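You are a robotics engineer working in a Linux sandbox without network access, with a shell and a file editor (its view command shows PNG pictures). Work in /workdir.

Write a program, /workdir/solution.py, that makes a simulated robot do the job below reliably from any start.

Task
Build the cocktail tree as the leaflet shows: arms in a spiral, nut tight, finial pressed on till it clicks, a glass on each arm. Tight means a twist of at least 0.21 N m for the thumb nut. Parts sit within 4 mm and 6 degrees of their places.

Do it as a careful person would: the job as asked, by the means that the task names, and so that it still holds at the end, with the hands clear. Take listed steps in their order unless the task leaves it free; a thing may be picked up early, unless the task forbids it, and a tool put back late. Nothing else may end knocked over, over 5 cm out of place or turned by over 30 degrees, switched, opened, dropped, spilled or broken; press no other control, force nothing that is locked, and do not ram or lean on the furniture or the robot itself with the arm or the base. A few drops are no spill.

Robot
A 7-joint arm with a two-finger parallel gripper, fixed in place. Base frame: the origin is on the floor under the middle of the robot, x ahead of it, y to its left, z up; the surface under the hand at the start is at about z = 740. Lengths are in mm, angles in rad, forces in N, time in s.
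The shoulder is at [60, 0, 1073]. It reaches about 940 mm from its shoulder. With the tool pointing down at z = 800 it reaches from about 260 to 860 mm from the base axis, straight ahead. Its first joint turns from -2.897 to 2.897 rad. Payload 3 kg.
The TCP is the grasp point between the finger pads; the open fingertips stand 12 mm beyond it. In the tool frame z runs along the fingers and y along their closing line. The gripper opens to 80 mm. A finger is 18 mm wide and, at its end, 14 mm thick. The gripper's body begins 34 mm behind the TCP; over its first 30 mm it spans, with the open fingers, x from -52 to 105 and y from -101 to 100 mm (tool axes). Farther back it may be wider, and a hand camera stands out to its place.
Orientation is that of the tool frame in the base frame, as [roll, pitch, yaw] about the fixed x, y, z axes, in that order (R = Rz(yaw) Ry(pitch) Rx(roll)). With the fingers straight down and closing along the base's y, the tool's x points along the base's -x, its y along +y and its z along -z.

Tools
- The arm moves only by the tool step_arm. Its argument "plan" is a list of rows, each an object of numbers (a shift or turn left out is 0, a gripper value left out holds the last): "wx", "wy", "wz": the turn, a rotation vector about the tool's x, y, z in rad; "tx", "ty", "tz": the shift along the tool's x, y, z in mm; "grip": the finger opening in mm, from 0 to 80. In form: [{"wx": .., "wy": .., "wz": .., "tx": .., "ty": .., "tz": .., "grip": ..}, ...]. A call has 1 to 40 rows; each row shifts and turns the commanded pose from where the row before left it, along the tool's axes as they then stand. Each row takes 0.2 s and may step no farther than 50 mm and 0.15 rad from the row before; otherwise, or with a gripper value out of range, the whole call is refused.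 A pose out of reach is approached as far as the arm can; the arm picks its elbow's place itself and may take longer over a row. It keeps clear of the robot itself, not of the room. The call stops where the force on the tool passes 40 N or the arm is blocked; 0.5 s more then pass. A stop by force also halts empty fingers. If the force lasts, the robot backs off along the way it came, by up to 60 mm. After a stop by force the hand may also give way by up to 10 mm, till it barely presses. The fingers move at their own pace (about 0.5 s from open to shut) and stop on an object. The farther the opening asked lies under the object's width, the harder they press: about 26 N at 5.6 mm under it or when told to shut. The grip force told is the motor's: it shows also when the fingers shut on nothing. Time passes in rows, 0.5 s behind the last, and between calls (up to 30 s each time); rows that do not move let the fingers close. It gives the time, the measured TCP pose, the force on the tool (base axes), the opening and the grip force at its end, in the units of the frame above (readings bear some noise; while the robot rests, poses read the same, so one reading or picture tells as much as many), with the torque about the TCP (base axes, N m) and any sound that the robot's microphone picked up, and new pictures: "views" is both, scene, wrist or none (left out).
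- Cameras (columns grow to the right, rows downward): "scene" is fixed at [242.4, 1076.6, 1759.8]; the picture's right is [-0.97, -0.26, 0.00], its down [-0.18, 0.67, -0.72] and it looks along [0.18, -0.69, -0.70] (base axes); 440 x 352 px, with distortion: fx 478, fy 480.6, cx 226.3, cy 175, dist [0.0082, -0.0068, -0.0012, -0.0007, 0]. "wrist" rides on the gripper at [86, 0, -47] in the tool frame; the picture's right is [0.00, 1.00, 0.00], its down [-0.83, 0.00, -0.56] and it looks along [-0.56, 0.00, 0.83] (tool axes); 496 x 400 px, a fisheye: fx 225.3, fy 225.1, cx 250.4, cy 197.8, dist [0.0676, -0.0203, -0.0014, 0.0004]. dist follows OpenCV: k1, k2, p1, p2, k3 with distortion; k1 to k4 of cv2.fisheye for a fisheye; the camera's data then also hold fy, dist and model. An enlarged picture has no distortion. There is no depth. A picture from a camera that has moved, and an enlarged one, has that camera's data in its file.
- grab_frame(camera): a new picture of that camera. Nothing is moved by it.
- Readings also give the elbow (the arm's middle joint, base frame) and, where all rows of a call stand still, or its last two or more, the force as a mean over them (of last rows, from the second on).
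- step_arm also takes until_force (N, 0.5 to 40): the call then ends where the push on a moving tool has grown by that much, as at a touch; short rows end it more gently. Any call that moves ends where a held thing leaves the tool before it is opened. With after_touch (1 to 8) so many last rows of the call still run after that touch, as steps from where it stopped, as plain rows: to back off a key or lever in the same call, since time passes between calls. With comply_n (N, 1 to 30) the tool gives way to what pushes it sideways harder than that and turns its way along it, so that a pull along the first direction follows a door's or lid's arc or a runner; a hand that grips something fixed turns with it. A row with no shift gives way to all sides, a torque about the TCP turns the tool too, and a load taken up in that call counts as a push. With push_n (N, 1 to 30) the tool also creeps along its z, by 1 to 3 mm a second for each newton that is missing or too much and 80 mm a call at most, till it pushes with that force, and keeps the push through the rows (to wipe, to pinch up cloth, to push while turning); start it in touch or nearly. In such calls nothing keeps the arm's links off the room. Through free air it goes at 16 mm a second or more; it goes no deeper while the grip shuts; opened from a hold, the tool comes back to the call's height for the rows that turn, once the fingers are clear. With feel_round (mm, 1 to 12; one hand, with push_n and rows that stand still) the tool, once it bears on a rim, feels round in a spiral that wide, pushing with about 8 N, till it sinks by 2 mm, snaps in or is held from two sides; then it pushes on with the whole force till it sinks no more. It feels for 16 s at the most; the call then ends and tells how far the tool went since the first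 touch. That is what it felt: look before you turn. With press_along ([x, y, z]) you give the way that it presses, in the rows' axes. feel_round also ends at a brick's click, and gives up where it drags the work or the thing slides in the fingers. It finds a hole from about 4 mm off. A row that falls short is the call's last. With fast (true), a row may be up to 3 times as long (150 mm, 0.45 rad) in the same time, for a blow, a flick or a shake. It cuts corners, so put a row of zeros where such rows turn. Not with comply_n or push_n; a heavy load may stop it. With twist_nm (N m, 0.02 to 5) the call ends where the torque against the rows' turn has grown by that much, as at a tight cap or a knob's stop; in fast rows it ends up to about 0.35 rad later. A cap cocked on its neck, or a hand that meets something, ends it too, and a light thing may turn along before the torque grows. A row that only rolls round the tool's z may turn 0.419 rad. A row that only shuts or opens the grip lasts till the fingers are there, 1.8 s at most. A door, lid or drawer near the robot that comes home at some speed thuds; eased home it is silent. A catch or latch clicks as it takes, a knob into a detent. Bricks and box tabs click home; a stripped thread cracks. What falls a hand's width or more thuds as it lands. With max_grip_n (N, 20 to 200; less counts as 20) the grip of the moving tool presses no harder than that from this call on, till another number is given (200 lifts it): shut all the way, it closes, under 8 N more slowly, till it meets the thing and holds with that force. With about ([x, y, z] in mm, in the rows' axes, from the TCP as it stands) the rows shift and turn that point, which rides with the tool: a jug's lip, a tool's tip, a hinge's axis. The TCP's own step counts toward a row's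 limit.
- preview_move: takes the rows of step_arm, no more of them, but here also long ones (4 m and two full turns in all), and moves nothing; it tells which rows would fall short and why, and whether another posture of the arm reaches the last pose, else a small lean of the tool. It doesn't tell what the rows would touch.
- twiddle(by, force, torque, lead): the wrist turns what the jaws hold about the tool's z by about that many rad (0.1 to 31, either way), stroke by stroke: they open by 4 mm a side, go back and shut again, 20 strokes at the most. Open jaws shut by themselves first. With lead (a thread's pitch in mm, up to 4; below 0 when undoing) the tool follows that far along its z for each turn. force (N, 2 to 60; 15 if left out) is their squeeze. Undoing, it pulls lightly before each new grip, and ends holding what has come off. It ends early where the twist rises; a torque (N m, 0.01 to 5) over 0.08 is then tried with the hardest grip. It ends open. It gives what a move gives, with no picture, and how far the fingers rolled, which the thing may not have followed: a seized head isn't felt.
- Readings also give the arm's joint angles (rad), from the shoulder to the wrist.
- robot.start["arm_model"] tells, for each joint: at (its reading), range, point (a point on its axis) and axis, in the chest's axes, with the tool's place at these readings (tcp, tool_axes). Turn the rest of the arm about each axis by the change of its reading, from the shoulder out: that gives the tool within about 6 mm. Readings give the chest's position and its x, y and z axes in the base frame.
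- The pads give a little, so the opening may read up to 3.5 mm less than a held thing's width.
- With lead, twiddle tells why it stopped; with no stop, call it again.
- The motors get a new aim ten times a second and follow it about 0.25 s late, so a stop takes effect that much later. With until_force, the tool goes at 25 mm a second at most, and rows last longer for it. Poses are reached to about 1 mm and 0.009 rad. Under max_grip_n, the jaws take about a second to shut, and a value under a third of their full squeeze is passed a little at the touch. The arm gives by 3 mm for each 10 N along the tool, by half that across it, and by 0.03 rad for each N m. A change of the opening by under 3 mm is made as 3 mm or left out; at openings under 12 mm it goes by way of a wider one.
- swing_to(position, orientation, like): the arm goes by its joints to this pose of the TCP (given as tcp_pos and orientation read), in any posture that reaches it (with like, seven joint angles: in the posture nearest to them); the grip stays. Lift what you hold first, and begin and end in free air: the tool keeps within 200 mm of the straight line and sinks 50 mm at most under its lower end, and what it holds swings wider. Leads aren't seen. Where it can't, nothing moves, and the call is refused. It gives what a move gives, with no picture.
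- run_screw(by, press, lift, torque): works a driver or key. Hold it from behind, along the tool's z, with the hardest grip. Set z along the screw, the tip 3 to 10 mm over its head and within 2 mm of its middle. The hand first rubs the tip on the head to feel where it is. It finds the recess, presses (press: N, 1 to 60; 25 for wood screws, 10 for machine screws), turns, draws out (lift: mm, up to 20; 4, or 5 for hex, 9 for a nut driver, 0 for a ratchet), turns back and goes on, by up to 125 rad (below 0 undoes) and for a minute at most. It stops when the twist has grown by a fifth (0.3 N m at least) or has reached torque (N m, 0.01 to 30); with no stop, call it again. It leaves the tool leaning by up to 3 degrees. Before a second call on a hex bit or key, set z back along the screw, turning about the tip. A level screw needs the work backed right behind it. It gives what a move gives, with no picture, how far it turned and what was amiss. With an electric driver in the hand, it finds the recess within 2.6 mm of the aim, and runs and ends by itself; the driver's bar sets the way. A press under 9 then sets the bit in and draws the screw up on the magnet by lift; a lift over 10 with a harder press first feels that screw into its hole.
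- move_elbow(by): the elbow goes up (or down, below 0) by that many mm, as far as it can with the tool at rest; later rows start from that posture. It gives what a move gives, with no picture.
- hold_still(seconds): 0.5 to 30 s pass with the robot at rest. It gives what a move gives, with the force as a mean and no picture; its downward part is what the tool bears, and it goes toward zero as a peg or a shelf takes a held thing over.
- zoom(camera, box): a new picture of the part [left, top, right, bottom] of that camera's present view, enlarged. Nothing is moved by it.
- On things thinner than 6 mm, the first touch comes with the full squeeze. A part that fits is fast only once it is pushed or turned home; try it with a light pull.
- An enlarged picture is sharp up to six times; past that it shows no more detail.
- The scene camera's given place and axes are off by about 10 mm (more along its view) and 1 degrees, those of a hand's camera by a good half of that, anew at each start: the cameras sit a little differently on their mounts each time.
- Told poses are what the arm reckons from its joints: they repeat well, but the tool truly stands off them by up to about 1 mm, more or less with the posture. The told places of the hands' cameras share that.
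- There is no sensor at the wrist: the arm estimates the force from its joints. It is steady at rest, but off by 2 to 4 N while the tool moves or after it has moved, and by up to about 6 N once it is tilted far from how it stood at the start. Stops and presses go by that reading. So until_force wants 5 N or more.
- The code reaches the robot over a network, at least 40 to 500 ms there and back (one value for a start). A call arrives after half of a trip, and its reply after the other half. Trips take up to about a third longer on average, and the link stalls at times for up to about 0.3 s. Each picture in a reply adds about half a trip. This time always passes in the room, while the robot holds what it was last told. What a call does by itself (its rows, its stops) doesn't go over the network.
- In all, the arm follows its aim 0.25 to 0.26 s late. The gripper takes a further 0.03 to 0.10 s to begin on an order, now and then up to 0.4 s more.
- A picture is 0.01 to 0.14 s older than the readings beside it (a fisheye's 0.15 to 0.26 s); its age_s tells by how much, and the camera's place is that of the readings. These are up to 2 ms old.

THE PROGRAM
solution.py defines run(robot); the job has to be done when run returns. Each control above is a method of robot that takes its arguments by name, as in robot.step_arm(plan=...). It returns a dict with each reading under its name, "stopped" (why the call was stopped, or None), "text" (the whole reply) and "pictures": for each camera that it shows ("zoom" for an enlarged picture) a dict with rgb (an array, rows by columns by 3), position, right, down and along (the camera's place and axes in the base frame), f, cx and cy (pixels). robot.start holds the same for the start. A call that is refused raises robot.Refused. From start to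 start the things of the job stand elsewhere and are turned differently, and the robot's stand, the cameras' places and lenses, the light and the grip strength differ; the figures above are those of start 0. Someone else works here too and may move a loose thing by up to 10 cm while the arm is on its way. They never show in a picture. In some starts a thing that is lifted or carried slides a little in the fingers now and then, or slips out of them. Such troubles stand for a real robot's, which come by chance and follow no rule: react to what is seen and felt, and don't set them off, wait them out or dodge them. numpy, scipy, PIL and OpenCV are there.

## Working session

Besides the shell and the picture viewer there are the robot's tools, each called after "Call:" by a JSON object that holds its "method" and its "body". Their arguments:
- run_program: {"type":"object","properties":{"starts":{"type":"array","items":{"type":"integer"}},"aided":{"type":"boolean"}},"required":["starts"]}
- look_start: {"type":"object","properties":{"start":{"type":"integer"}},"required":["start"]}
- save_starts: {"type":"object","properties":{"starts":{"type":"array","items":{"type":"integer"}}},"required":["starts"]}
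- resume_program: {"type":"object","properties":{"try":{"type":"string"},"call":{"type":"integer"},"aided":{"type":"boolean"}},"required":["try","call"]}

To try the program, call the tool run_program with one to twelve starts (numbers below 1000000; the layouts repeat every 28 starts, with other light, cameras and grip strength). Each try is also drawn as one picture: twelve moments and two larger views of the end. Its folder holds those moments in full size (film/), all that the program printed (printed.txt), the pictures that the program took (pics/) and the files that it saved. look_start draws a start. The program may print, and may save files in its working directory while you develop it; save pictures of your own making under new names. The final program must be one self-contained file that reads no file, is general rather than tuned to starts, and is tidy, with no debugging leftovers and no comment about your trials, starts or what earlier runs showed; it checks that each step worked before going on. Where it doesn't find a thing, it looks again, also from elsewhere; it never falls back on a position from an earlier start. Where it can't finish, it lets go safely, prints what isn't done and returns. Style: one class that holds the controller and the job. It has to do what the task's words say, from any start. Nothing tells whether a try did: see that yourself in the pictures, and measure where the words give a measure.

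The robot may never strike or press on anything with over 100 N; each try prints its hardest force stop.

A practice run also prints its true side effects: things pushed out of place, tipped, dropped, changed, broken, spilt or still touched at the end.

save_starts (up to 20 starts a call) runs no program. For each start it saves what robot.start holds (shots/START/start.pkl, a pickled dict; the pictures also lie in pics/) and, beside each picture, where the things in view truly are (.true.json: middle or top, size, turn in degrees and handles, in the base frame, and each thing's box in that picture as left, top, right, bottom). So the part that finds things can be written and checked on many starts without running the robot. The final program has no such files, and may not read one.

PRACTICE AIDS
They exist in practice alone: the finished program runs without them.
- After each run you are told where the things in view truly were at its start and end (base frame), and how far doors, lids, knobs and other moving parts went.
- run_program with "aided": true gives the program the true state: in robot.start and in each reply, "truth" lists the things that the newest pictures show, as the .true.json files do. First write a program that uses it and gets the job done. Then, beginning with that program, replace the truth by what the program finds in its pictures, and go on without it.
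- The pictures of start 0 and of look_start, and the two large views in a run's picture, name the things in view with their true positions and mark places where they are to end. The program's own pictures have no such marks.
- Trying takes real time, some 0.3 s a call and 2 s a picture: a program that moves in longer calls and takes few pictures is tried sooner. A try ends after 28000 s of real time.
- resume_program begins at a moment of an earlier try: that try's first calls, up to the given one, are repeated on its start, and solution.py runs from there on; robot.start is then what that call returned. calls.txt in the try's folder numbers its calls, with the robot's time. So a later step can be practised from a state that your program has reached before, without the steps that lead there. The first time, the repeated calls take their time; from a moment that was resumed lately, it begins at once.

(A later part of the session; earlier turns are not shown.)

```bash
cd /workdir && wc -l src/*.py && cat src/a_geom.py && cat src/b_fit.py
```

```text
  178 src/a_geom.py
  318 src/b_fit.py
  204 src/c_map.py
  114 src/d_room.py
  819 src/e_ctl.py
 1633 total
"""Builds the cocktail tree with the hand camera as the only eye.

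Lengths are in mm and angles in rad, in the base frame. A hand pose is a TCP
position, a yaw (the way the hand camera faces) and a tilt (above 0 the
fingers lean that way, below 0 they lean towards the camera).
"""
from itertools import product
from types import SimpleNamespace as Record

import cv2
import numpy as np
from scipy import ndimage
from scipy.optimize import least_squares
from scipy.spatial.transform import Rotation

PI = np.pi
UP = np.array([0.0, 0.0, 1.0])
LEVEL = np.eye(3)
SHOULDER = np.array([60.0, 0.0, 1073.0])
UPPER_ARM, FOREARM, FOREARM_KINK, WRIST_BACK, WRIST_ASIDE = 326.6, 392.8, 0.212, 210.0, 88.0
TABLE = 740.0
LEAFLET_TOP, LEAFLET_LEAN = 275.0, 0.42
CAMERA_PLACE = np.array([85.8, 0.0, -47.05])
CAMERA_AXES = np.array([[0, 1, 0], [-0.82705, 0, -0.56213], [-0.56213, 0, 0.82705]]).T

# The kit. Heights on the tree are given above the table.
FOOT_RADIUS, FOOT_EDGE, COLLAR_TOP = 65.0, 12.0, 30.0
POLE_FLATS, HEX_TOP, STUD_FOOT, STUD_TOP, STUD_RADIUS = 12.0, 166.5, 171.0, 200.0, 4.0
ARM_HEIGHT, ARM_SPAN, BAR_HALF = 12.0, 90.0, 3.8
HUB_RADIUS, HUB_FLATS, CUP_RADIUS, CUP_BORE, CUP_FLOOR = 13.2, 12.5, 22.95, 20.9, 2.5
SPACER_HEIGHT, SPACER_RADIUS, SPACER_BORE = 14.0, 11.9, 7.5
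NUT_HEIGHT, NUT_BOSS, NUT_RADIUS, NUT_BORE = 14.0, 4.0, 15.2, 4.3
BALL_RADIUS, NECK_RADIUS, NECK_TOP, NECK_END = 15.9, 9.5, 14.5, 22.3
GLASS_HEIGHT, GLASS_RADIUS, GLASS_BORE, GLASS_BASE = 56.0, 23.5, 20.5, 17.5
GLASS_BAND = ((22.85, 47.0), (23.5, 53.2))
TIERS, THREAD_PITCH, NUT_TIGHT, NUT_TORQUE, FINIAL_HOME = 6, 1.25, 0.21, 0.33, 213.9
BULK = {"arm": (CUP_RADIUS, ARM_HEIGHT), "spacer": (SPACER_RADIUS, SPACER_HEIGHT), "nut": (NUT_RADIUS, NUT_HEIGHT),
        "finial": (24.0, 40.0), "glass": (GLASS_RADIUS, GLASS_HEIGHT)}
# Parts on their side: the angle from upright, the point of their axis by which they are
# taken, that point's height above the table, and the hand's tilts at which they are righted.
LYING = {"finial": Record(tip=1.27, along=0.0, height=BALL_RADIUS),
         "glass": Record(tip=1.46, along=44.0, height=22.3, tilts=(-0.9,)),
         "spacer": Record(tip=PI / 2, along=7.0, height=SPACER_RADIUS, tilts=(-0.7, -0.55))}
STEPS = ([(kind, tier) for tier in range(TIERS) for kind in ("arm", "spacer")][:-1]
         + [("nut", TIERS - 1), ("finial", TIERS - 1)] + [("glass", tier) for tier in range(TIERS)])

# How parts are held: the jaws' opening, the part's width, the TCP's height above the table,
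# the yaws from the part's own direction and the tilts at which it is taken for the tree,
# and the range of tilts at which the hand can set it on the tree.
ALL_ROUND = np.arange(24) * PI / 12
GRIPS = {
    "arm": Record(opening=30, width=7.5, height=15.0, yaws=[PI], tilts=(0.175, 0.26), leans=(0.08, 0.55)),
    "spacer": Record(opening=45, width=23.0, height=13.5, yaws=ALL_ROUND,
                     tilts=(0.0, 0.15, -0.15, 0.3, -0.3, -0.45), leans=(-0.6, 0.55)),
    "nut": Record(opening=50, width=29.0, height=17.0, yaws=ALL_ROUND[1::2],
                  tilts=(0.0, 0.15, -0.15, 0.3, -0.3), leans=(-0.4, 0.4)),
    "finial": Record(opening=54, width=31.0, height=BALL_RADIUS, yaws=[PI], tilts=(-0.6, -0.45, -0.75), leans=(0.2, 1.0)),
    "glass": Record(opening=68, width=45.5, height=46.0, yaws=ALL_ROUND, tilts=(0.3, 0.45, 0.2), leans=(0.0, 0.7))}
SPARE_TILTS = (0.0, 0.15, -0.15, 0.3, -0.3, -0.5, -0.65, -0.8)
ARM_GRIP, ATTEMPTS = 56.0, 8
FOLDED, STRETCHED, LEAST_CLEARANCE = 287.0, 706.0, 6.0

# Seeing: the least score of a spotted part, the least share of a found outline, and the
# places (along, across, facing) about the foot from which the table is looked over.
LEAST_SCORE, WOOD_WARMTH = 0.35, 0.29
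LEAST_SHARE = {"arm": 0.55, "spacer": 0.5, "nut": 0.55, "finial": 0.6, "glass": 0.56}
LOOKOUTS = ((-40, 130, 1.57), (-40, -130, -1.57), (60, 400, 1.57), (60, -400, -1.57), (230, 330, 0.6),
            (200, -330, -0.6), (-150, 330, 0.0), (-150, -330, 0.0), (-130, 0, 0.0), (100, 0, 3.0))


# ---------------------------------------------------------------- geometry

def heading(angle):
    """The level unit vector at an angle, or an array of them."""
    return np.stack([np.cos(angle), np.sin(angle), np.zeros_like(angle, float)], axis=-1)


def bearing(vector):
    return np.arctan2(vector[1], vector[0])


def unit(vector):
    return vector / np.linalg.norm(vector)


def wrap(angle, period=2 * PI):
    return (angle + period / 2) % period - period / 2


def at_height(point, z):
    return np.array([point[0], point[1], z], float)


def apart(a, b):
    """The level distance between points."""
    return np.linalg.norm(np.asarray(a)[..., :2] - np.asarray(b)[..., :2], axis=-1)


def turn(rotvec):
    return Rotation.from_rotvec(rotvec).as_matrix()


def workable(yaw, position):
    """The same yaw, within the turn that the wrist can make at a position."""
    middle = bearing(position - SHOULDER) + PI / 4
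    return middle + wrap(yaw - middle)


def hand_axes(yaw, tilt):
    return turn(yaw * UP) @ turn([0, -tilt, 0]) @ np.diag([-1.0, 1.0, -1.0])


def read_axes(reply):
    return Rotation.from_euler("xyz", reply["orientation"]).as_matrix()


# ------------------------------------------------------------------ camera

def picture_axes(picture):
    return Rotation.from_matrix(np.column_stack([picture[k] for k in ("right", "down", "along")])).as_matrix()


def fisheye_radius(angle, k):
    square = angle * angle
    return angle * (1 + square * (k[0] + square * (k[1] + square * (k[2] + square * k[3]))))


def project(view, points):
    """The pixels at which base-frame points show."""
    local = (points - view.eye) @ view.axes
    if view.dist is None:
        scale = 1 / np.maximum(local[..., 2], 1e-3)
    else:
        off = np.maximum(np.hypot(local[..., 0], local[..., 1]), 1e-9)
        scale = fisheye_radius(np.minimum(np.arctan2(off, local[..., 2]), 1.5), view.dist) / off
    return local[..., :2] * scale[..., None] * view.focus + view.centre


def sample(image, pixels):
    """Image values at an array of pixels; NaN outside of the picture."""
    flat = pixels.reshape(-1, 2).astype(np.float32)
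    count = len(flat)
    flat = np.concatenate([flat, np.zeros((-count % 1024, 2), np.float32)]).reshape(-1, 1024, 2)
    values = cv2.remap(image, flat, None, cv2.INTER_LINEAR, borderMode=cv2.BORDER_CONSTANT, borderValue=[np.nan] * 4)
    return values.reshape(-1, *image.shape[2:])[:count].reshape(pixels.shape[:-1] + image.shape[2:])


def behind_hand(view, points, slack=3.0):
    """Which points the fingers or the hand's body hide from the camera."""
    eye = (view.eye - view.tcp) @ view.tool
    ray = (points - view.eye) @ view.tool
    ray = np.where(np.abs(ray) < 1e-6, 1e-6, ray)
    half = view.gap / 2
    boxes = [([-22, -101, -100], [22, 101, -34])]
    for side in (-1, 1):
        for inner, outer, back, tip in ((0, 14, -8, 12), (10, 27, -34, -8)):
            across = sorted((side * (half + inner), side * (half + outer)))
            boxes.append(([-9, across[0], back], [9, across[1], tip]))
    hidden = np.zeros(points.shape[:-1], bool)
    for low, high in boxes:
        a, b = (np.array(low) - slack - eye) / ray, (np.array(high) + slack - eye) / ray
        enter, leave = np.minimum(a, b).max(-1), np.maximum(a, b).min(-1)
        hidden |= (enter < leave) & (enter > 0) & (enter < 1)
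    return hidden


def tints(rgb):
    """Redness and blueness against green, and brightness, all logarithmic."""
    level = np.log(rgb + 6.0)
    return np.stack([level[..., 0] - level[..., 1], level[..., 2] - level[..., 1], level[..., 1]], axis=-1)


def table_tint(rgb):
    tint = tints(cv2.blur(rgb.astype(np.float32), (5, 5))).reshape(-1, 3)
    greenness = -np.maximum(tint[:, 0], tint[:, 1])
    return np.median(tint[greenness > 0.6 * np.percentile(greenness, 97)], axis=0)


# ---------------------------------------------------------------- outlines
# An outline gives the edges of a part that an eye sees, as rows of a point and
# the edge's direction there. All is in the part's frame: z up from its foot.

def ring(radius, z, x=0.0, count=48):
    angle = np.arange(count) * 2 * PI / count
    return np.hstack([radius * heading(angle) + [x, 0, z], heading(angle + PI / 2)])


def line(a, b, count):
    a, b = np.array(a, float), np.array(b, float)
    points = a + (b - a) * ((np.arange(count) + 0.5) / count)[:, None]
    return np.hstack([points, np.tile((b - a) / np.linalg.norm(b - a), (count, 1))])


def polygon(radius, z, sides, first, count):
    corners = radius * heading(first + np.arange(sides + 1) * 2 * PI / sides) + z * UP
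    return np.vstack([line(a, b, count) for a, b in zip(corners, corners[1:])])


def facing(edges, eye):
    """For the points of a ring or polygon, whether the wall there faces the eye."""
    return np.sum(np.cross(edges[:, 3:], UP) * (eye - edges[:, :3]), axis=1) > 0


def flanks(profile, eye, count, x=0.0):
    """The two side silhouettes of a turned shape, given as (radius, z) pairs."""
    eye = eye - [x, 0, 0]
    edges = [np.zeros((0, 6))]
    for (r0, z0), (r1, z1) in zip(profile, profile[1:]):
        cosine = (r0 + (r1 - r0) / (z1 - z0) * (eye[2] - z0)) / max(np.hypot(eye[0], eye[1]), 1e-6)
        if abs(cosine) < 0.95:
            for side in (-1, 1):
                out = heading(bearing(eye) + side * np.arccos(cosine))
                edges.append(line(r0 * out + [x, 0, z0], r1 * out + [x, 0, z1], count))
    return np.vstack(edges)


def drum(radius, height, eye, x=0.0, count=40):
    """The outer edges, a little rounded, of an upright cylinder."""
    top, bottom = ring(radius, height - 0.25, x, count), ring(radius, 0.25, x, count)
    return np.vstack([top[facing(top, eye) | (eye[2] > height)], bottom[facing(bottom, eye) | (eye[2] < 0)],
                      flanks([(radius, 0), (radius, height)], eye, 4, x)])


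def foot_outline(eye):
    rim = ring(FOOT_RADIUS, FOOT_EDGE, count=90)
    return rim[~facing(rim, eye)]


def stud_outline(eye, bare=22.0):
    shoulder = ring(STUD_RADIUS, STUD_TOP - 2.5, count=24)
    steep = eye[2] - STUD_TOP > 2.5 * np.hypot(eye[0], eye[1])
    return np.vstack([ring(STUD_RADIUS - 1, STUD_TOP, count=20), shoulder[~facing(shoulder, eye) & steep],
                      flanks([(STUD_RADIUS, STUD_TOP - bare), (STUD_RADIUS, STUD_TOP - 2.5)], eye, 12)])


def pole_outline(eye):
    """The stud and, about it, the top of the pole's hexagon."""
    edges = polygon(POLE_FLATS / np.sqrt(3), HEX_TOP, 6, PI / 6, 8)
    stud = np.linspace(STUD_FOOT, STUD_TOP - 2.5, 15)[:, None, None] * UP
    sight = eye - edges[:, :3]
    crossing = edges[:, :3] + sight * ((stud[..., 2] - HEX_TOP) / sight[:, 2])[..., None]
    return np.vstack([stud_outline(eye), edges[(apart(crossing, stud) > STUD_RADIUS + 0.15).all(0)]])


def arm_outline(eye):
    ends = np.vstack([drum(HUB_RADIUS, ARM_HEIGHT, eye, count=28), drum(CUP_RADIUS, ARM_HEIGHT, eye, ARM_SPAN, 52)])
    at_bar = (np.abs(ends[:, 1]) < BAR_HALF + 1) & (ends[:, 0] > 0) & (ends[:, 0] < ARM_SPAN)
    bar = [(-BAR_HALF, ARM_HEIGHT), (BAR_HALF, ARM_HEIGHT)] + [(np.sign(eye[1]) * BAR_HALF, 0)] * int(abs(eye[1]) > 20)
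    return np.vstack([ends[~at_bar], ring(CUP_BORE, ARM_HEIGHT - 0.25, ARM_SPAN, 36),
                      polygon(HUB_FLATS / np.sqrt(3), ARM_HEIGHT, 6, PI / 6, 4),
                      *[line((HUB_RADIUS + 1, y, z), (ARM_SPAN - CUP_RADIUS - 1, y, z), 10) for y, z in bar]])


def cup_outline(eye):
    return np.vstack([drum(CUP_RADIUS, ARM_HEIGHT, eye), ring(CUP_BORE, ARM_HEIGHT - 0.25)])


def spacer_outline(eye):
    bores = [ring(SPACER_BORE, SPACER_HEIGHT - 0.3, count=20)] * int(eye[2] > 2 * SPACER_HEIGHT)
    return np.vstack([drum(SPACER_RADIUS, SPACER_HEIGHT, eye), *bores])


def nut_outline(eye):
    top, bottom = (polygon(NUT_RADIUS, z, 12, 0.0, 4) for z in (NUT_HEIGHT, NUT_BOSS))
    return np.vstack([top, bottom[facing(bottom, eye)], ring(NUT_BORE, NUT_HEIGHT, count=20)])


def glass_outline(eye):
    """The far side of a glass shows only to an eye that looks in at its mouth."""
    rim, base = ring(GLASS_RADIUS, GLASS_HEIGHT), ring(GLASS_BASE, 1.0, count=30)
    inside = eye[2] - GLASS_HEIGHT > 0.2 * np.hypot(eye[0], eye[1])
    near = facing(ring(*GLASS_BAND[0]), eye)
    far = ~facing(ring(GLASS_BASE, GLASS_BAND[0][1]), eye) & inside
    return np.vstack([rim[near | inside], ring(GLASS_BORE, GLASS_HEIGHT)[near & inside], base[facing(base, eye)],
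                      *[ring(*edge)[near | far] for edge in GLASS_BAND],
                      flanks([(GLASS_BASE, 0), (GLASS_RADIUS, GLASS_HEIGHT)], eye, 10 if inside else 16)])


def ball_outline(eye):
    near = BALL_RADIUS / np.linalg.norm(eye)
    across = np.linalg.svd(eye[None])[2][1:]
    circle = ring(BALL_RADIUS * np.sqrt(1 - near ** 2), 0)
    return np.hstack([circle[:, :2] @ across + eye * near ** 2, circle[:, 3:5] @ across])


def finial_outline(eye):
    """The finial's frame has its origin in the ball's middle, and the neck below it."""
    ball = ball_outline(eye)
    end = ring(NECK_RADIUS, -NECK_END, count=32)
    neck = np.vstack([end[facing(end, eye) | (eye[2] < -NECK_END)],
                      flanks([(NECK_RADIUS, -NECK_END), (NECK_RADIUS, -NECK_TOP)], eye, 7)])
    sight = neck[:, :3] - eye
    length = np.linalg.norm(sight, axis=1)
    hidden = (np.linalg.norm(np.cross(sight, eye), axis=1) < (BALL_RADIUS + 0.3) * length) & (length > np.linalg.norm(eye))
    return np.vstack([ball[ball[:, 2] > 2 - NECK_TOP], neck[~hidden]])


OUTLINES = {"arm": arm_outline, "spacer": spacer_outline, "nut": nut_outline,
            "finial": finial_outline, "glass": glass_outline}


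# ------------------------------------------------------------ edge fitting

def posed(origin, axes, change):
    """A pose shifted along and turned about its own axes by six numbers, or by rows of six."""
    change = np.asarray(change, float)
    return origin + change[..., :3] @ axes.T, axes @ turn(change[..., 3:])


def mounted(view, mount):
    """The view with the camera off its told place by the six numbers of mount."""
    eye, axes = posed(*view.told, mount)
    return Record(**{**vars(view), "eye": eye, "axes": axes})


def seen_edges(view, outline, origin, axes):
    edges = outline((view.eye - origin) @ axes)
    return edges[~behind_hand(view, origin + edges[:, :3] @ axes.T, 0.0)]


def edge_pixels(view, edges, origin, axes):
    """Pixels and normals in the picture of edges at a pose, or at a stack of poses."""
    axes = np.swapaxes(axes, -1, -2)
    points = origin[..., None, :] + edges[:, :3] @ axes
    pixels = project(view, points)
    along = project(view, points + 0.1 * edges[:, 3:] @ axes) - pixels
    along /= np.linalg.norm(along, axis=-1, keepdims=True) + 1e-9
    return pixels, along[..., ::-1] * [1, -1]


def pixels_per_mm(view, point):
    return np.linalg.norm(np.diff(project(view, np.array([point, point + view.axes[:, 0]])), axis=0))


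def edge_scores(view, edges, origins, axes, blur):
    """How well the edges lie on contrast at each of many poses, from 0 to 1."""
    sigma = max(1.0, blur * pixels_per_mm(view, origins[0] + axes[0] @ edges[:, :3].mean(0)))
    tone = cv2.GaussianBlur(view.tone, (0, 0), sigma)
    pixels, normals = edge_pixels(view, edges, origins, axes)
    steps = [sample(cv2.Sobel(tone, cv2.CV_32F, *order) * (sigma / 3), pixels) for order in ((1, 0), (0, 1))]
    across = np.linalg.norm(steps[0] * normals[..., :1] + steps[1] * normals[..., 1:], axis=-1)
    along = np.linalg.norm(steps[0] * normals[..., 1:] - steps[1] * normals[..., :1], axis=-1)
    return np.nan_to_num((across - along).clip(0) / (across + 0.8)).mean(-1)


def nearest_contrast(view, pixels, normals, reach):
    """Along each normal, the offset in pixels and the strength of the likeliest edge."""
    steps = np.arange(-np.ceil(reach) - 2, np.ceil(reach) + 3)
    tone = sample(view.tone, pixels[:, None] + steps[:, None] * normals[:, None])
    slope = np.nan_to_num(np.linalg.norm(tone[:, 2:] - tone[:, :-2], axis=-1))
    left, middle, right = slope[:, :-2], slope[:, 1:-1], slope[:, 2:]
    merit = np.sqrt(middle) * ((middle >= left) & (middle > right)) * np.exp(-0.5 * (steps[2:-2] / reach) ** 2)
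    rows, best = np.arange(len(pixels)), merit.argmax(1)
    left, middle, right = left[rows, best], middle[rows, best], right[rows, best]
    shift = 0.5 * (right - left) / np.maximum(2 * middle - left - right, 1e-6)
    return steps[2:-2][best] + shift.clip(-0.5, 0.5), middle * (merit[rows, best] > 0)


def fit_edges(scene, start, spread, reaches):
    """Fits numbers so that outlines lie on edges in pictures.

    scene(numbers) lists (view, outline, origin, axes). The numbers are expected within
    spread of 0, and edges are sought within each of the reaches in turn. Gives the
    numbers and, for each item of the scene, the share of its outline that was found.
    """
    numbers, spread = np.array(start, float), np.array(spread, float)
    for reach in reaches:
        items = scene(numbers)
        nudged = [scene(numbers + 1e-3 * row) for row in np.diag(spread)]
        slopes, misses, weights, scales = [], [], [], []
        for i, (view, outline, origin, axes) in enumerate(items):
            edges = seen_edges(view, outline, origin, axes)
            if len(edges) < 4:
                return numbers, np.zeros(len(items))
            scale = pixels_per_mm(view, origin + axes @ edges[:, :3].mean(0))
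            pixels, normals = edge_pixels(view, edges, origin, axes)
            offset, strength = nearest_contrast(view, pixels, normals, max(reach * scale, 2.0))
            moved = [project(n[i][0], n[i][2] + edges[:, :3] @ n[i][3].T) - pixels for n in nudged]
            slopes.append(np.column_stack([np.sum(m * normals, axis=1) for m in moved]) * 1e3 / scale)
            misses.append(offset / scale)
            weights.append(strength ** 2 / (strength ** 2 + 0.09))
            scales.append(np.full(len(edges), max(reach / 3, 0.6 / scale)))
        bounds = np.cumsum([len(m) for m in misses])[:-1]
        slopes, misses, weights, scales = map(np.concatenate, (slopes, misses, weights, scales))
        step = np.zeros(len(numbers))
        for width in (3, 2, 1, 1):
            weight = weights / (1 + ((misses - slopes @ step) / (width * scales)) ** 2) / (3 * scales) ** 2
            normal = slopes.T @ (slopes * weight[:, None]) + np.eye(len(numbers))
            step = np.linalg.solve(normal, slopes.T @ (weight * misses) - numbers / spread)
        numbers = numbers + step * spread
    found = weights * (np.abs(misses - slopes @ step) < 2 * scales)
    return numbers, np.array([part.mean() for part in np.split(found, bounds)])


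def locate(views, outline, origin, axes, ranges, step=1.0, lever=25.0):
    """Finds a part near a pose: a grid search, then a fit.

    ranges tells how far the part may be shifted along and turned about its own axes; those
    below a step are only fitted. Gives its origin, its axes and the share of edges found.
    """
    ranges = np.array(ranges, float)
    counts = np.floor(ranges / np.repeat([step, step / lever], 3)).astype(int)
    grid = np.stack(np.meshgrid(*[np.linspace(-r, r, 2 * n + 1) if n else [0.0]
                                  for r, n in zip(ranges, counts)], indexing="ij"), axis=-1).reshape(-1, 6)
    scores = np.zeros(len(grid))
    for view in views:
        edges = seen_edges(view, outline, origin, axes)
        if len(edges) < 4:
            return Record(origin=origin, axes=axes, share=0.0)
        scores += edge_scores(view, edges, *posed(origin, axes, grid), 0.5 * step)
    fits = []
    for _ in range(3):
        start = grid[scores.argmax()]
        change, shares = fit_edges(lambda c: [(v, outline, *posed(origin, axes, c)) for v in views], start,
                                   np.maximum(ranges, 1e-5), [1.2 * step, 0.8 * step, 0.6, 0.45, 0.45])
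        fits.append((shares.mean(), change))
        scores[np.abs((grid - start) * np.repeat([1, lever], 3)).max(1) < 1.6 * step] = -1
        if scores.max() <= 0:
            break
    share, change = max(fits, key=lambda fit: fit[0])
    origin, axes = posed(origin, axes, change)
    return Record(origin=origin, axes=axes, share=share)


def lying_frame(kind, place, angle):
    """The origin and axes of a part that lies on its side with its foot towards an angle."""
    lying = LYING[kind]
    axes = turn(angle * UP) @ turn([0, -lying.tip, 0])
    return place + lying.height * UP - lying.along * axes[:, 2], axes


def frame_of(part):
    """The origin and axes of a part's outline."""
    if part.tipped or part.kind == "finial":
        return lying_frame(part.kind, part.place, part.angle)
    return part.place, turn(part.angle * UP)


def locate_lying(view, kind, place, slack):
    """Fits a part on its side, turned any way, within slack of a place."""
    step, lying = max(1.0, slack / 7), LYING[kind]
    origins = []
    for angle in ALL_ROUND:
        origin, axes = lying_frame(kind, place, angle)
        shifts = np.mgrid[-slack:slack + 0.1:step, -slack:slack + 0.1:step, :1].reshape(3, -1).T
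        edges = seen_edges(view, OUTLINES[kind], origin, axes)
        if len(edges) >= 4:
            scores = edge_scores(view, edges, origin + shifts, np.tile(axes, (len(shifts), 1, 1)), 0.5 * step)
            origins.append((scores.max(), origin + shifts[scores.argmax()], axes))
    ranges = [0.4, step, step, 0.2, 0.04, 0]
    fits = [locate([view], OUTLINES[kind], origin, axes, ranges, 1.0, 18 + lying.along)
            for _, origin, axes in sorted(origins, key=lambda item: -item[0])[:8]]
    fit = max(fits, key=lambda fit: fit.share, default=Record(origin=place, axes=LEVEL, share=0.0))
    return Record(place=at_height(fit.origin + lying.along * fit.axes[:, 2], TABLE), angle=bearing(-fit.axes[:, 2]),
                  tipped=kind != "finial", share=fit.share)


def locate_part(view, part):
    """Fits the outline of a loose part near its known place, upright or on its side."""
    if part.kind == "finial":
        ball = locate([view], ball_outline, frame_of(part)[0], LEVEL, [12, 12, 0.5, 0, 0, 0], 1.5)
        return locate_lying(view, "finial", at_height(ball.origin, TABLE), 0.0)
    spin, lever = {"arm": (0.12, 60), "nut": (0.27, 15)}.get(part.kind, (0, 25))
    fit = locate([view], OUTLINES[part.kind], part.place, turn(part.angle * UP), [10, 10, 0.5, 0, 0, spin], 1.6, lever)
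    upright = Record(place=at_height(fit.origin, TABLE), angle=bearing(fit.axes[:, 0]), tipped=False, share=fit.share)
    if part.kind not in LYING or (fit.share > 0.68 and not part.tipped):
        return upright
    lying = locate_lying(view, part.kind, part.place, BULK[part.kind][0])
    return lying if lying.share > upright.share + 0.05 * (not part.tipped) else upright


def fit_mount(views, foot):
    """The camera's offset on its mount and the foot's place, from pictures of the bare foot.

    Also gives how many of the pictures agree with both.
    """
    sightings = []
    for view in views:
        rim = locate([view], foot_outline, foot, LEVEL, [28, 28, 16, 0, 0, 0], 4.0)
        if rim.share > 0.5:
            stud = locate([view], stud_outline, rim.origin, LEVEL, [5, 5, 3, 0, 0, 0])
            points = np.array([rim.origin + FOOT_EDGE * UP, stud.origin + STUD_TOP * UP])
            sightings.append((view, (points - view.eye) @ view.axes))

    def misses(numbers):
        place, rows = at_height(numbers[6:], TABLE), []
        for view, (rim, stud) in sightings:
            eye, axes = posed(*view.told, numbers[:6])
            to_stud = np.cross(axes @ stud, place + STUD_TOP * UP - eye) / np.linalg.norm(stud)
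            rows.append(np.r_[eye + axes @ rim - place - FOOT_EDGE * UP, 1.5 * to_stud] / 0.7)
        return np.reshape(rows, (-1, 6))

    spread = np.repeat([10.0, 0.01], 3)
    numbers = least_squares(lambda n: np.r_[misses(n).ravel(), n[:6] / spread], np.r_[np.zeros(6), foot[:2]],
                            loss="soft_l1", x_scale=np.r_[spread, 10, 10]).x
    return numbers[:6], at_height(numbers[6:], TABLE), int(np.sum(np.abs(misses(numbers)).max(1, initial=0) < 3))
```

```bash
cd /workdir && cat src/c_map.py && cat src/d_room.py
```

```text
# ------------------------------------------------------- the table from above

def plan_view(view, tint, z, cell=2.0, steepest=1.0):
    """Lays a picture onto the level plane at z; tints are told against the table's."""
    extent = (view.eye[2] - z) * np.tan(steepest)
    ticks = np.arange(-extent, extent, cell)
    points = np.stack(np.broadcast_arrays(view.eye[0] + ticks[:, None], view.eye[1] + ticks, z), axis=-1)
    pixels = project(view, points)
    colour = tints(sample(view.rgb, pixels)) - tint
    seen = (np.isfinite(colour[..., 0]) & ~behind_hand(view, points) & (apart(points, view.eye) < extent - 2 * cell)
            & (np.linalg.norm(pixels - view.centre, axis=-1) < 1.08 * view.focus[0]))
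    red, blue, light = np.where(seen[..., None], colour, 0).transpose(2, 0, 1).astype(np.float32)
    green = seen & (np.abs(red) < 0.12) & (np.abs(blue) < 0.13) & (light > -1.3)
    smooth = [cv2.blur(a.astype(np.float32), (int(70 / cell),) * 2) for a in (light * green, green)]
    light = light - (smooth[0] + 0.01 * np.sum(light * green) / (1 + green.sum())) / (smooth[1] + 0.01)
    return Record(points=points, cell=cell, seen=seen, red=red, blue=blue, light=light, green=green,
                  bare=green & (light > -0.4))


def ring_mean(plan, layer, inner, outer):
    """The mean of a layer over the seen cells of a ring about each cell."""
    ticks = np.arange(-int(outer / plan.cell), int(outer / plan.cell) + 1) * plan.cell
    radius = np.hypot(ticks[:, None], ticks)
    kernel = ((radius >= inner) & (radius <= outer)).astype(np.float32)
    kernel /= kernel.sum()
    total, seen = (cv2.filter2D(a.astype(np.float32), -1, kernel, borderType=cv2.BORDER_CONSTANT)
                   for a in (layer * plan.seen, plan.seen))
    return total / np.maximum(seen, 0.7)


def layer_at(plan, layer, points):
    cells = np.round((points - plan.points[0, 0])[..., :2] / plan.cell).astype(int).clip(0, len(layer) - 1)
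    return layer[cells[..., 0], cells[..., 1]]


def all_round(plan, layer, inner, outer, place):
    """The mean of a layer over the worse half of the twelve sectors of a ring."""
    spokes = heading(np.arange(48) * PI / 24)[:, None] * np.linspace(inner, outer, 5)[:, None]
    return np.sort(layer_at(plan, layer, place + spokes).reshape(12, -1).mean(1))[:6].mean()


def spot_rings(plan, rings, spacing):
    """Places, with a score from 0 to 1, where each (layer, inner, outer) ring is filled."""
    score = np.prod([ring_mean(plan, *band) for band in rings], axis=0)
    score = cv2.GaussianBlur(score, (0, 0), 1.0)
    tops = np.argwhere((score > 0.25) & (score == ndimage.maximum_filter(score, int(spacing / plan.cell))))
    places = [plan.points[i, j] for i, j in tops]
    found = [(at_height(p, TABLE), np.prod([all_round(plan, *band, p) for band in rings])) for p in places]
    return sorted(found, key=lambda item: -item[1])


def spot_foot(view, tint):
    """Where a dark disc as large as the tree's foot shows on the table, or None."""
    plan = plan_view(view, tint, TABLE + FOOT_EDGE, 3.0, 1.05)
    dark = (plan.light < -0.15) & (plan.red > 0.1) & (plan.red < 0.6) & (plan.blue > 0.08)
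    found = spot_rings(plan, [(dark, 0, 40), (dark, 45, 60), (plan.green, 72, 85)], 100)
    return found[0][0] if found and found[0][1] > 0.05 else None


def spot_arms(plan):
    """The hubs, angles and scores of the arms that lie in a plan view."""
    brass = plan.seen & (plan.red > 0.12) & ((plan.red - plan.blue > 0.2) | (plan.light > 0.2))
    other = plan.seen & ~brass
    angles = np.radians(np.arange(0, 360, 2.0))
    shapes = [(brass, line((30, 0, 0), (72, 0, 0), 12)), (brass, ring(10.5, 0, count=12)),
              (other, np.vstack([line((22, y, 0), (56, y, 0), 8) for y in (-17, 17)])),
              (other, ring(25, 0, count=12)[2:-1])]
    found = []
    for cup, score in spot_rings(plan, [(brass, 0, 19), (other, 34, 40)], 40):
        for layer, shape in shapes:
            points = cup + (shape[:, :3] - [ARM_SPAN, 0, 0]) @ turn(-angles[:, None] * UP)
            score = score * layer_at(plan, layer, points).mean(1)
        score = ndimage.gaussian_filter1d(score, 1.0, mode="wrap")
        angle = angles[score.argmax()]
        found.append((cup - ARM_SPAN * heading(angle), score.max(), angle))
    return found


def orange_cells(plan):
    return (plan.red > 0.45) & (plan.red + 0.45 * plan.blue > 0.32)


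def spot_bands(plan):
    """Places, with a score, of orange patches on the open table that are as large as a glass's band."""
    labels, count = ndimage.label(ndimage.binary_closing(orange_cells(plan), iterations=2))
    found = []
    for label in range(1, count + 1):
        points = plan.points[labels == label]
        place = at_height(points.mean(0), TABLE)
        if len(points) * plan.cell ** 2 > 120 and 16 < apart(points, place).max() < 36:
            found.append((place, 0.5 * layer_at(plan, plan.green, place + ring(48, 0)[:, :3]).mean() ** 0.5))
    return found


def new_part(kind, place, angle=0.0, **facts):
    """A part's record: score and slant tell how well it was spotted, exact that its outline was fitted."""
    return Record(**{"kind": kind, "place": place, "angle": angle, "tipped": False,
                     "score": 1.0, "slant": 0.0, "exact": False, **facts})


def columns_of(part):
    """Upright cylinders that hold a part, as rows of x, y, radius and top."""
    radius, height = BULK[part.kind]
    steps = [(0, radius)]
    if part.kind == "arm":
        steps = [(0, HUB_RADIUS), (20, 6), (30, 6), (40, 6), (50, 6), (60, 6), (ARM_SPAN, CUP_RADIUS)]
    elif part.tipped:
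        steps, height = [(0, radius + 3), (part.exact * height / 2, radius)], 2 * radius
    return np.array([[*(part.place + along * heading(part.angle))[:2], width, part.place[2] + height]
                     for along, width in steps])


def screened(eye, point, columns, slack):
    """Whether one of the columns holds a point or stands between it and the eye."""
    sight = point + np.linspace(0, 1, 120)[:, None, None] * (eye - point)
    return bool(np.any((apart(sight, columns) < columns[:, 2] + slack) & (sight[..., 2] < columns[:, 3] + slack)))


def overlap(a, b):
    a, b = columns_of(a), columns_of(b)
    return bool(np.any(apart(a[:, None], b) < 0.85 * (a[:, None, 2] + b[:, 2])))


def spot_parts(view, tint, tree, known, glass_lost):
    """The known loose parts, brought up to date by a wide picture; tree holds the tree's columns."""
    low = plan_view(view, tint, TABLE + 8)
    high = plan_view(view, tint, TABLE + GLASS_HEIGHT - 4)
    grey = (low.red > 0.1) & (low.red < 0.55) & (low.blue > 0.06) & (low.light > -0.6)
    middle = plan_view(view, tint, TABLE + GLASS_RADIUS + 8)
    orange, by_table = orange_cells(low), ndimage.binary_dilation(low.green, iterations=10)
    marked = (high.light < -0.17) | (high.red > 0.15)
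    candidates = {
        "arm": spot_arms(low),
        "finial": spot_rings(low, [(orange, 0, 8), (orange, 8, 13), (orange, 0, 13), (by_table & ~orange, 30, 37)], 40),
        "glass": spot_rings(high, [(marked, 19, 22.5), (~marked, 0, 12), (high.green, 30, 38)], 40),
        "nut": spot_rings(low, [(grey, 6, 12), (low.green, 23, 29)], 26),
        "spacer": spot_rings(low, [(low.light < -0.4, 3, 10), (low.green & (low.light > -0.5), 22, 28)], 20),
        "tipped glass": spot_bands(middle) if glass_lost else []}
    fresh, columns = [], tree
    for name, found in candidates.items():
        for place, score, *angle in found:
            part = new_part(name.split()[-1], place, *angle, tipped="tipped" in name, score=score, slant=apart(place, view.eye))
            top = GLASS_RADIUS + 8 if part.tipped else BULK[part.kind][1] - 5
            if score > LEAST_SCORE and not screened(view.eye, place + top * UP, columns, 6.0):
                fresh.append(part)
                columns = np.vstack([columns, columns_of(part)])

    parts = list(fresh)
    for old in known:
        plan, radii = (high, [17, 21, 25]) if old.kind == "glass" else (low, [5, 8, 11])
        rims = old.place + heading(ALL_ROUND)[:, None] * np.array(radii)[:, None]
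        gone = layer_at(plan, plan.green & (plan.light > -0.17), rims).mean() > 0.9
        if old.tipped and old.kind == "glass":
            gone = layer_at(middle, middle.seen & ~orange_cells(middle), rims).all()
        twin = next((new for new in fresh if new.kind == old.kind and overlap(new, old)), None)
        if twin is None:
            parts += [] if gone else [old]
        elif (apart(columns_of(twin)[-1], columns_of(old)[-1]) < 10 + 35 * twin.tipped
              and old.score - old.slant / 800 > twin.score - twin.slant / 800):
            vars(twin).update(vars(old))
    kept = []
    for part in sorted(parts, key=lambda p: -p.score - 0.3 * (p.kind in ("arm", "finial"))):
        if not any(overlap(part, other) for other in kept):
            kept.append(part)
    return kept


def chart_room(views, tint, foot):
    """The table's frame and edges, the walls beside it and the leaflet on it.

    The frame has its origin at the foot, its x away from the robot and its y to the left.
    """
    plans = [plan_view(view, tint, TABLE, 4.0, 1.08) for view in views]
    for plan in plans:
        labels, _ = ndimage.label(ndimage.binary_opening(plan.green, iterations=3))
        plan.green = labels == np.bincount(labels[labels > 0], minlength=2)[1:].argmax() + 1
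    top = np.vstack([plan.points[plan.green][:, :2] for plan in plans]).astype(np.float32)
    ahead = bearing(foot - SHOULDER)
    axes = turn((ahead + wrap(np.radians(cv2.minAreaRect(top)[2]) - ahead, PI / 2)) * UP)
    places, green, warmth = (np.concatenate(layers) for layers in zip(*[
        ((p.points[p.seen] - foot) @ axes, p.green[p.seen], (p.red - p.blue)[p.seen]) for p in plans]))
    low, high = np.percentile(places[green, :2], [0.1, 99.9], axis=0)

    walls = []
    for axis, side in ((0, 1), (1, 1), (1, -1)):
        edge = high[axis] if side > 0 else -low[axis]
        along = places[:, 1 - axis]
        beyond = (np.abs(side * places[:, axis] - edge - 90) < 50) & (along > low[1 - axis]) & (along < high[1 - axis])
        if beyond.sum() < 200 or np.median(warmth[beyond]) < WOOD_WARMTH:
            walls.append((side * LEVEL[axis], edge))

    cell = 6.0
    cells = np.round((places[green, :2] - low) / cell).astype(int)
    covered = np.ones(np.round((high - low) / cell).astype(int) + 1, bool)
    covered[tuple(cells[((cells >= 0) & (cells < covered.shape)).all(1)].T)] = False
    covered[:int((FOOT_RADIUS + 30 - low[0]) / cell)] = False
    labels, _ = ndimage.label(ndimage.binary_opening(covered, np.ones((12, 25))))
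    behind = labels[:, int((-150 - low[1]) / cell):int((150 - low[1]) / cell)]
    leaflet = None
    if behind.any():
        spread = np.argwhere(labels == np.bincount(behind[behind > 0]).argmax()) * cell + low
        front = spread[spread[:, 0] < spread[:, 0].min() + 60]
        leaflet = (front[:, 0].min() - cell, front[:, 1].min() - cell, front[:, 1].max() + cell)
    return Record(origin=foot, axes=axes, low=low, high=high, walls=walls, leaflet=leaflet)


# --------------------------------------------------------------- clearance
# A body is a cloud of balls in the tool frame, as rows of x, y, z and radius.

def block(low, high, pitch=14.0):
    ticks = [np.linspace(a, b, int(np.ceil(abs(b - a) / pitch)) + 1) for a, b in zip(low, high)]
    points = np.stack(np.meshgrid(*ticks), axis=-1).reshape(-1, 3)
    on_edge = np.sum((points == low) | (points == high), axis=1) >= 2
    points = points[on_edge | (points[:, 2] == high[2])]
    return np.column_stack([points, np.zeros(len(points))])


HAND = np.vstack([block((-22, -101, -70), (22, 101, -34)), block((-32, -101, -105), (32, 101, -75), 30),
                  block((-52, -17, -85), (-28, 17, -48)), block((65, -18, -65), (105, 18, -34)),
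                  [[35, 0, -55, 10], [50, 0, -52, 10], [0, 0, -130, 46], [0, 0, -165, 46], [0, 0, -215, 50],
                   [0, 0, -250, 48], [-44, -44, -133, 30]]])
# Along the forearm from the wrist, to its left, and radius.
FOREARM_BALLS = np.array([[0, -15, 52], [0, 40, 52], [0, 88, 52], [60, 75, 42], [120, 60, 42], [190, 10, 55], [270, 0, 60]])


def fingers(opening):
    half = opening / 2
    return np.array([[x, side * (half + out), z, 0] for x in (-9, 0, 9) for side in (-1, 1)
                     for out, z in ((0, 12), (14, 12), (16, -4), (27, -20))])


def forearm(position, axes, swivel):
    """Balls round the wrist and forearm with the elbow swung aside by an angle, and the wrist's span."""
    tool = axes[:, 2]
    flange = position - WRIST_BACK * tool
    elbow = SHOULDER + 300 * UP
    for _ in range(3):
        inward = unit(elbow - flange - tool * (tool @ (elbow - flange)))
        wrist = flange + WRIST_ASIDE * inward
        span = np.linalg.norm(wrist - SHOULDER)
        out, left = (wrist - SHOULDER) / span, heading(bearing(wrist - SHOULDER) + PI / 2)
        cosine = np.clip((span ** 2 + UPPER_ARM ** 2 - FOREARM ** 2) / (2 * span * UPPER_ARM), -1, 1)
        raised = np.cos(swivel) * np.cross(out, left) + np.sin(swivel) * left
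        elbow = SHOULDER + UPPER_ARM * (cosine * out + np.sqrt(1 - cosine ** 2) * raised)
    frame = np.array([unit(elbow - wrist), np.cross(tool, inward)])
    return np.column_stack([wrist + FOREARM_BALLS[:, :2] @ frame, FOREARM_BALLS[:, 2]]), span


def wrist_bend(position, axes):
    """The angle by which the hand hangs down from the line of the forearm."""
    flange = position - WRIST_BACK * axes[:, 2] - SHOULDER
    out = heading(bearing(flange))
    lean = np.arctan2(axes[:, 2] @ out, -axes[2, 2])
    wrist = flange - WRIST_ASIDE * (np.cos(lean) * out + np.sin(lean) * UP)
    span = np.linalg.norm(wrist)
    cosine = np.clip((span ** 2 + FOREARM ** 2 - UPPER_ARM ** 2) / (2 * span * FOREARM), -1, 1)
    return PI - lean - np.arccos(wrist[2] / span) - np.arccos(cosine) - FOREARM_KINK


def rims_of(kind):
    """Points round both ends of a part, in the frame of its outline."""
    radius, height = BULK[kind]
    ends = {"arm": [(HUB_RADIUS, 0), (CUP_RADIUS, 0, ARM_SPAN)], "glass": [(GLASS_BASE, 0), (GLASS_RADIUS, GLASS_HEIGHT)],
            "finial": [(BALL_RADIUS, 0), (NECK_RADIUS, -NECK_END)]}.get(kind, [(radius, 0), (radius, height)])
    return np.vstack([ring(*end, count=12)[:, :3] for end in ends])


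def placed(balls, position, axes):
    return np.column_stack([position + balls[:, :3] @ axes.T, balls[:, 3]])


def room_gaps(room, balls):
    """How far each ball is from the walls and the leaflet."""
    local = (balls[:, :3] - room.origin) @ room.axes
    gaps = np.full(len(balls), 1000.0)
    for normal, edge in room.walls:
        gaps = np.minimum(gaps, edge - local @ normal)
    if room.leaflet is not None:
        front, right, left = room.leaflet
        gaps = np.minimum(gaps, np.max([(front - local[:, 0]) * np.cos(LEAFLET_LEAN) + local[:, 2] * np.sin(LEAFLET_LEAN),
                                        right - local[:, 1], local[:, 1] - left, local[:, 2] - LEAFLET_TOP], axis=0))
    return gaps - balls[:, 3]


def column_gaps(columns, balls):
    """How far each ball is from the nearest of the columns."""
    aside = apart(balls[:, None], columns) - columns[:, 2]
    above = balls[:, None, 2] - columns[:, 3]
    gaps = np.where((aside > 0) & (above > 0), np.hypot(aside, above), np.maximum(aside, above))
    return gaps.min(1) - balls[:, 3]


def clear_lift(columns, balls, margin=22.0):
    """How far the balls must rise to pass over the columns, and over a glass anywhere."""
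    near = apart(balls[:, None], columns) < columns[:, 2] + balls[:, None, 3] + margin
    tops = np.where(near, columns[:, 3], 0).max(1).clip(TABLE + GLASS_HEIGHT)
    return np.max(tops + margin + balls[:, 3] - balls[:, 2])


def fingertip_height(tilt):
    """The TCP's height above a surface that the fingertips just clear."""
    return 1.5 + 12 * np.cos(tilt) + 9 * abs(np.sin(tilt))


def grip_place(part, yaw, tilt):
    """Where the TCP goes to take a part from the table."""
    height = max(LYING[part.kind].height + 3 if part.tipped else GRIPS[part.kind].height, fingertip_height(tilt))
    if part.kind == "arm":
        return part.place + ARM_GRIP * heading(part.angle) + height * UP
    above = max(0.0, height - (LYING[part.kind].height if part.tipped else BULK[part.kind][1] - 5))
    return part.place - above * np.tan(tilt) * heading(yaw) + height * UP


def hook_place(cup, yaw, tilt):
    """Where the TCP goes for the shut fingertips to stand in an arm's cup."""
    return cup - 12 * np.sin(tilt) * heading(yaw) + (3.5 + fingertip_height(tilt)) * UP
```

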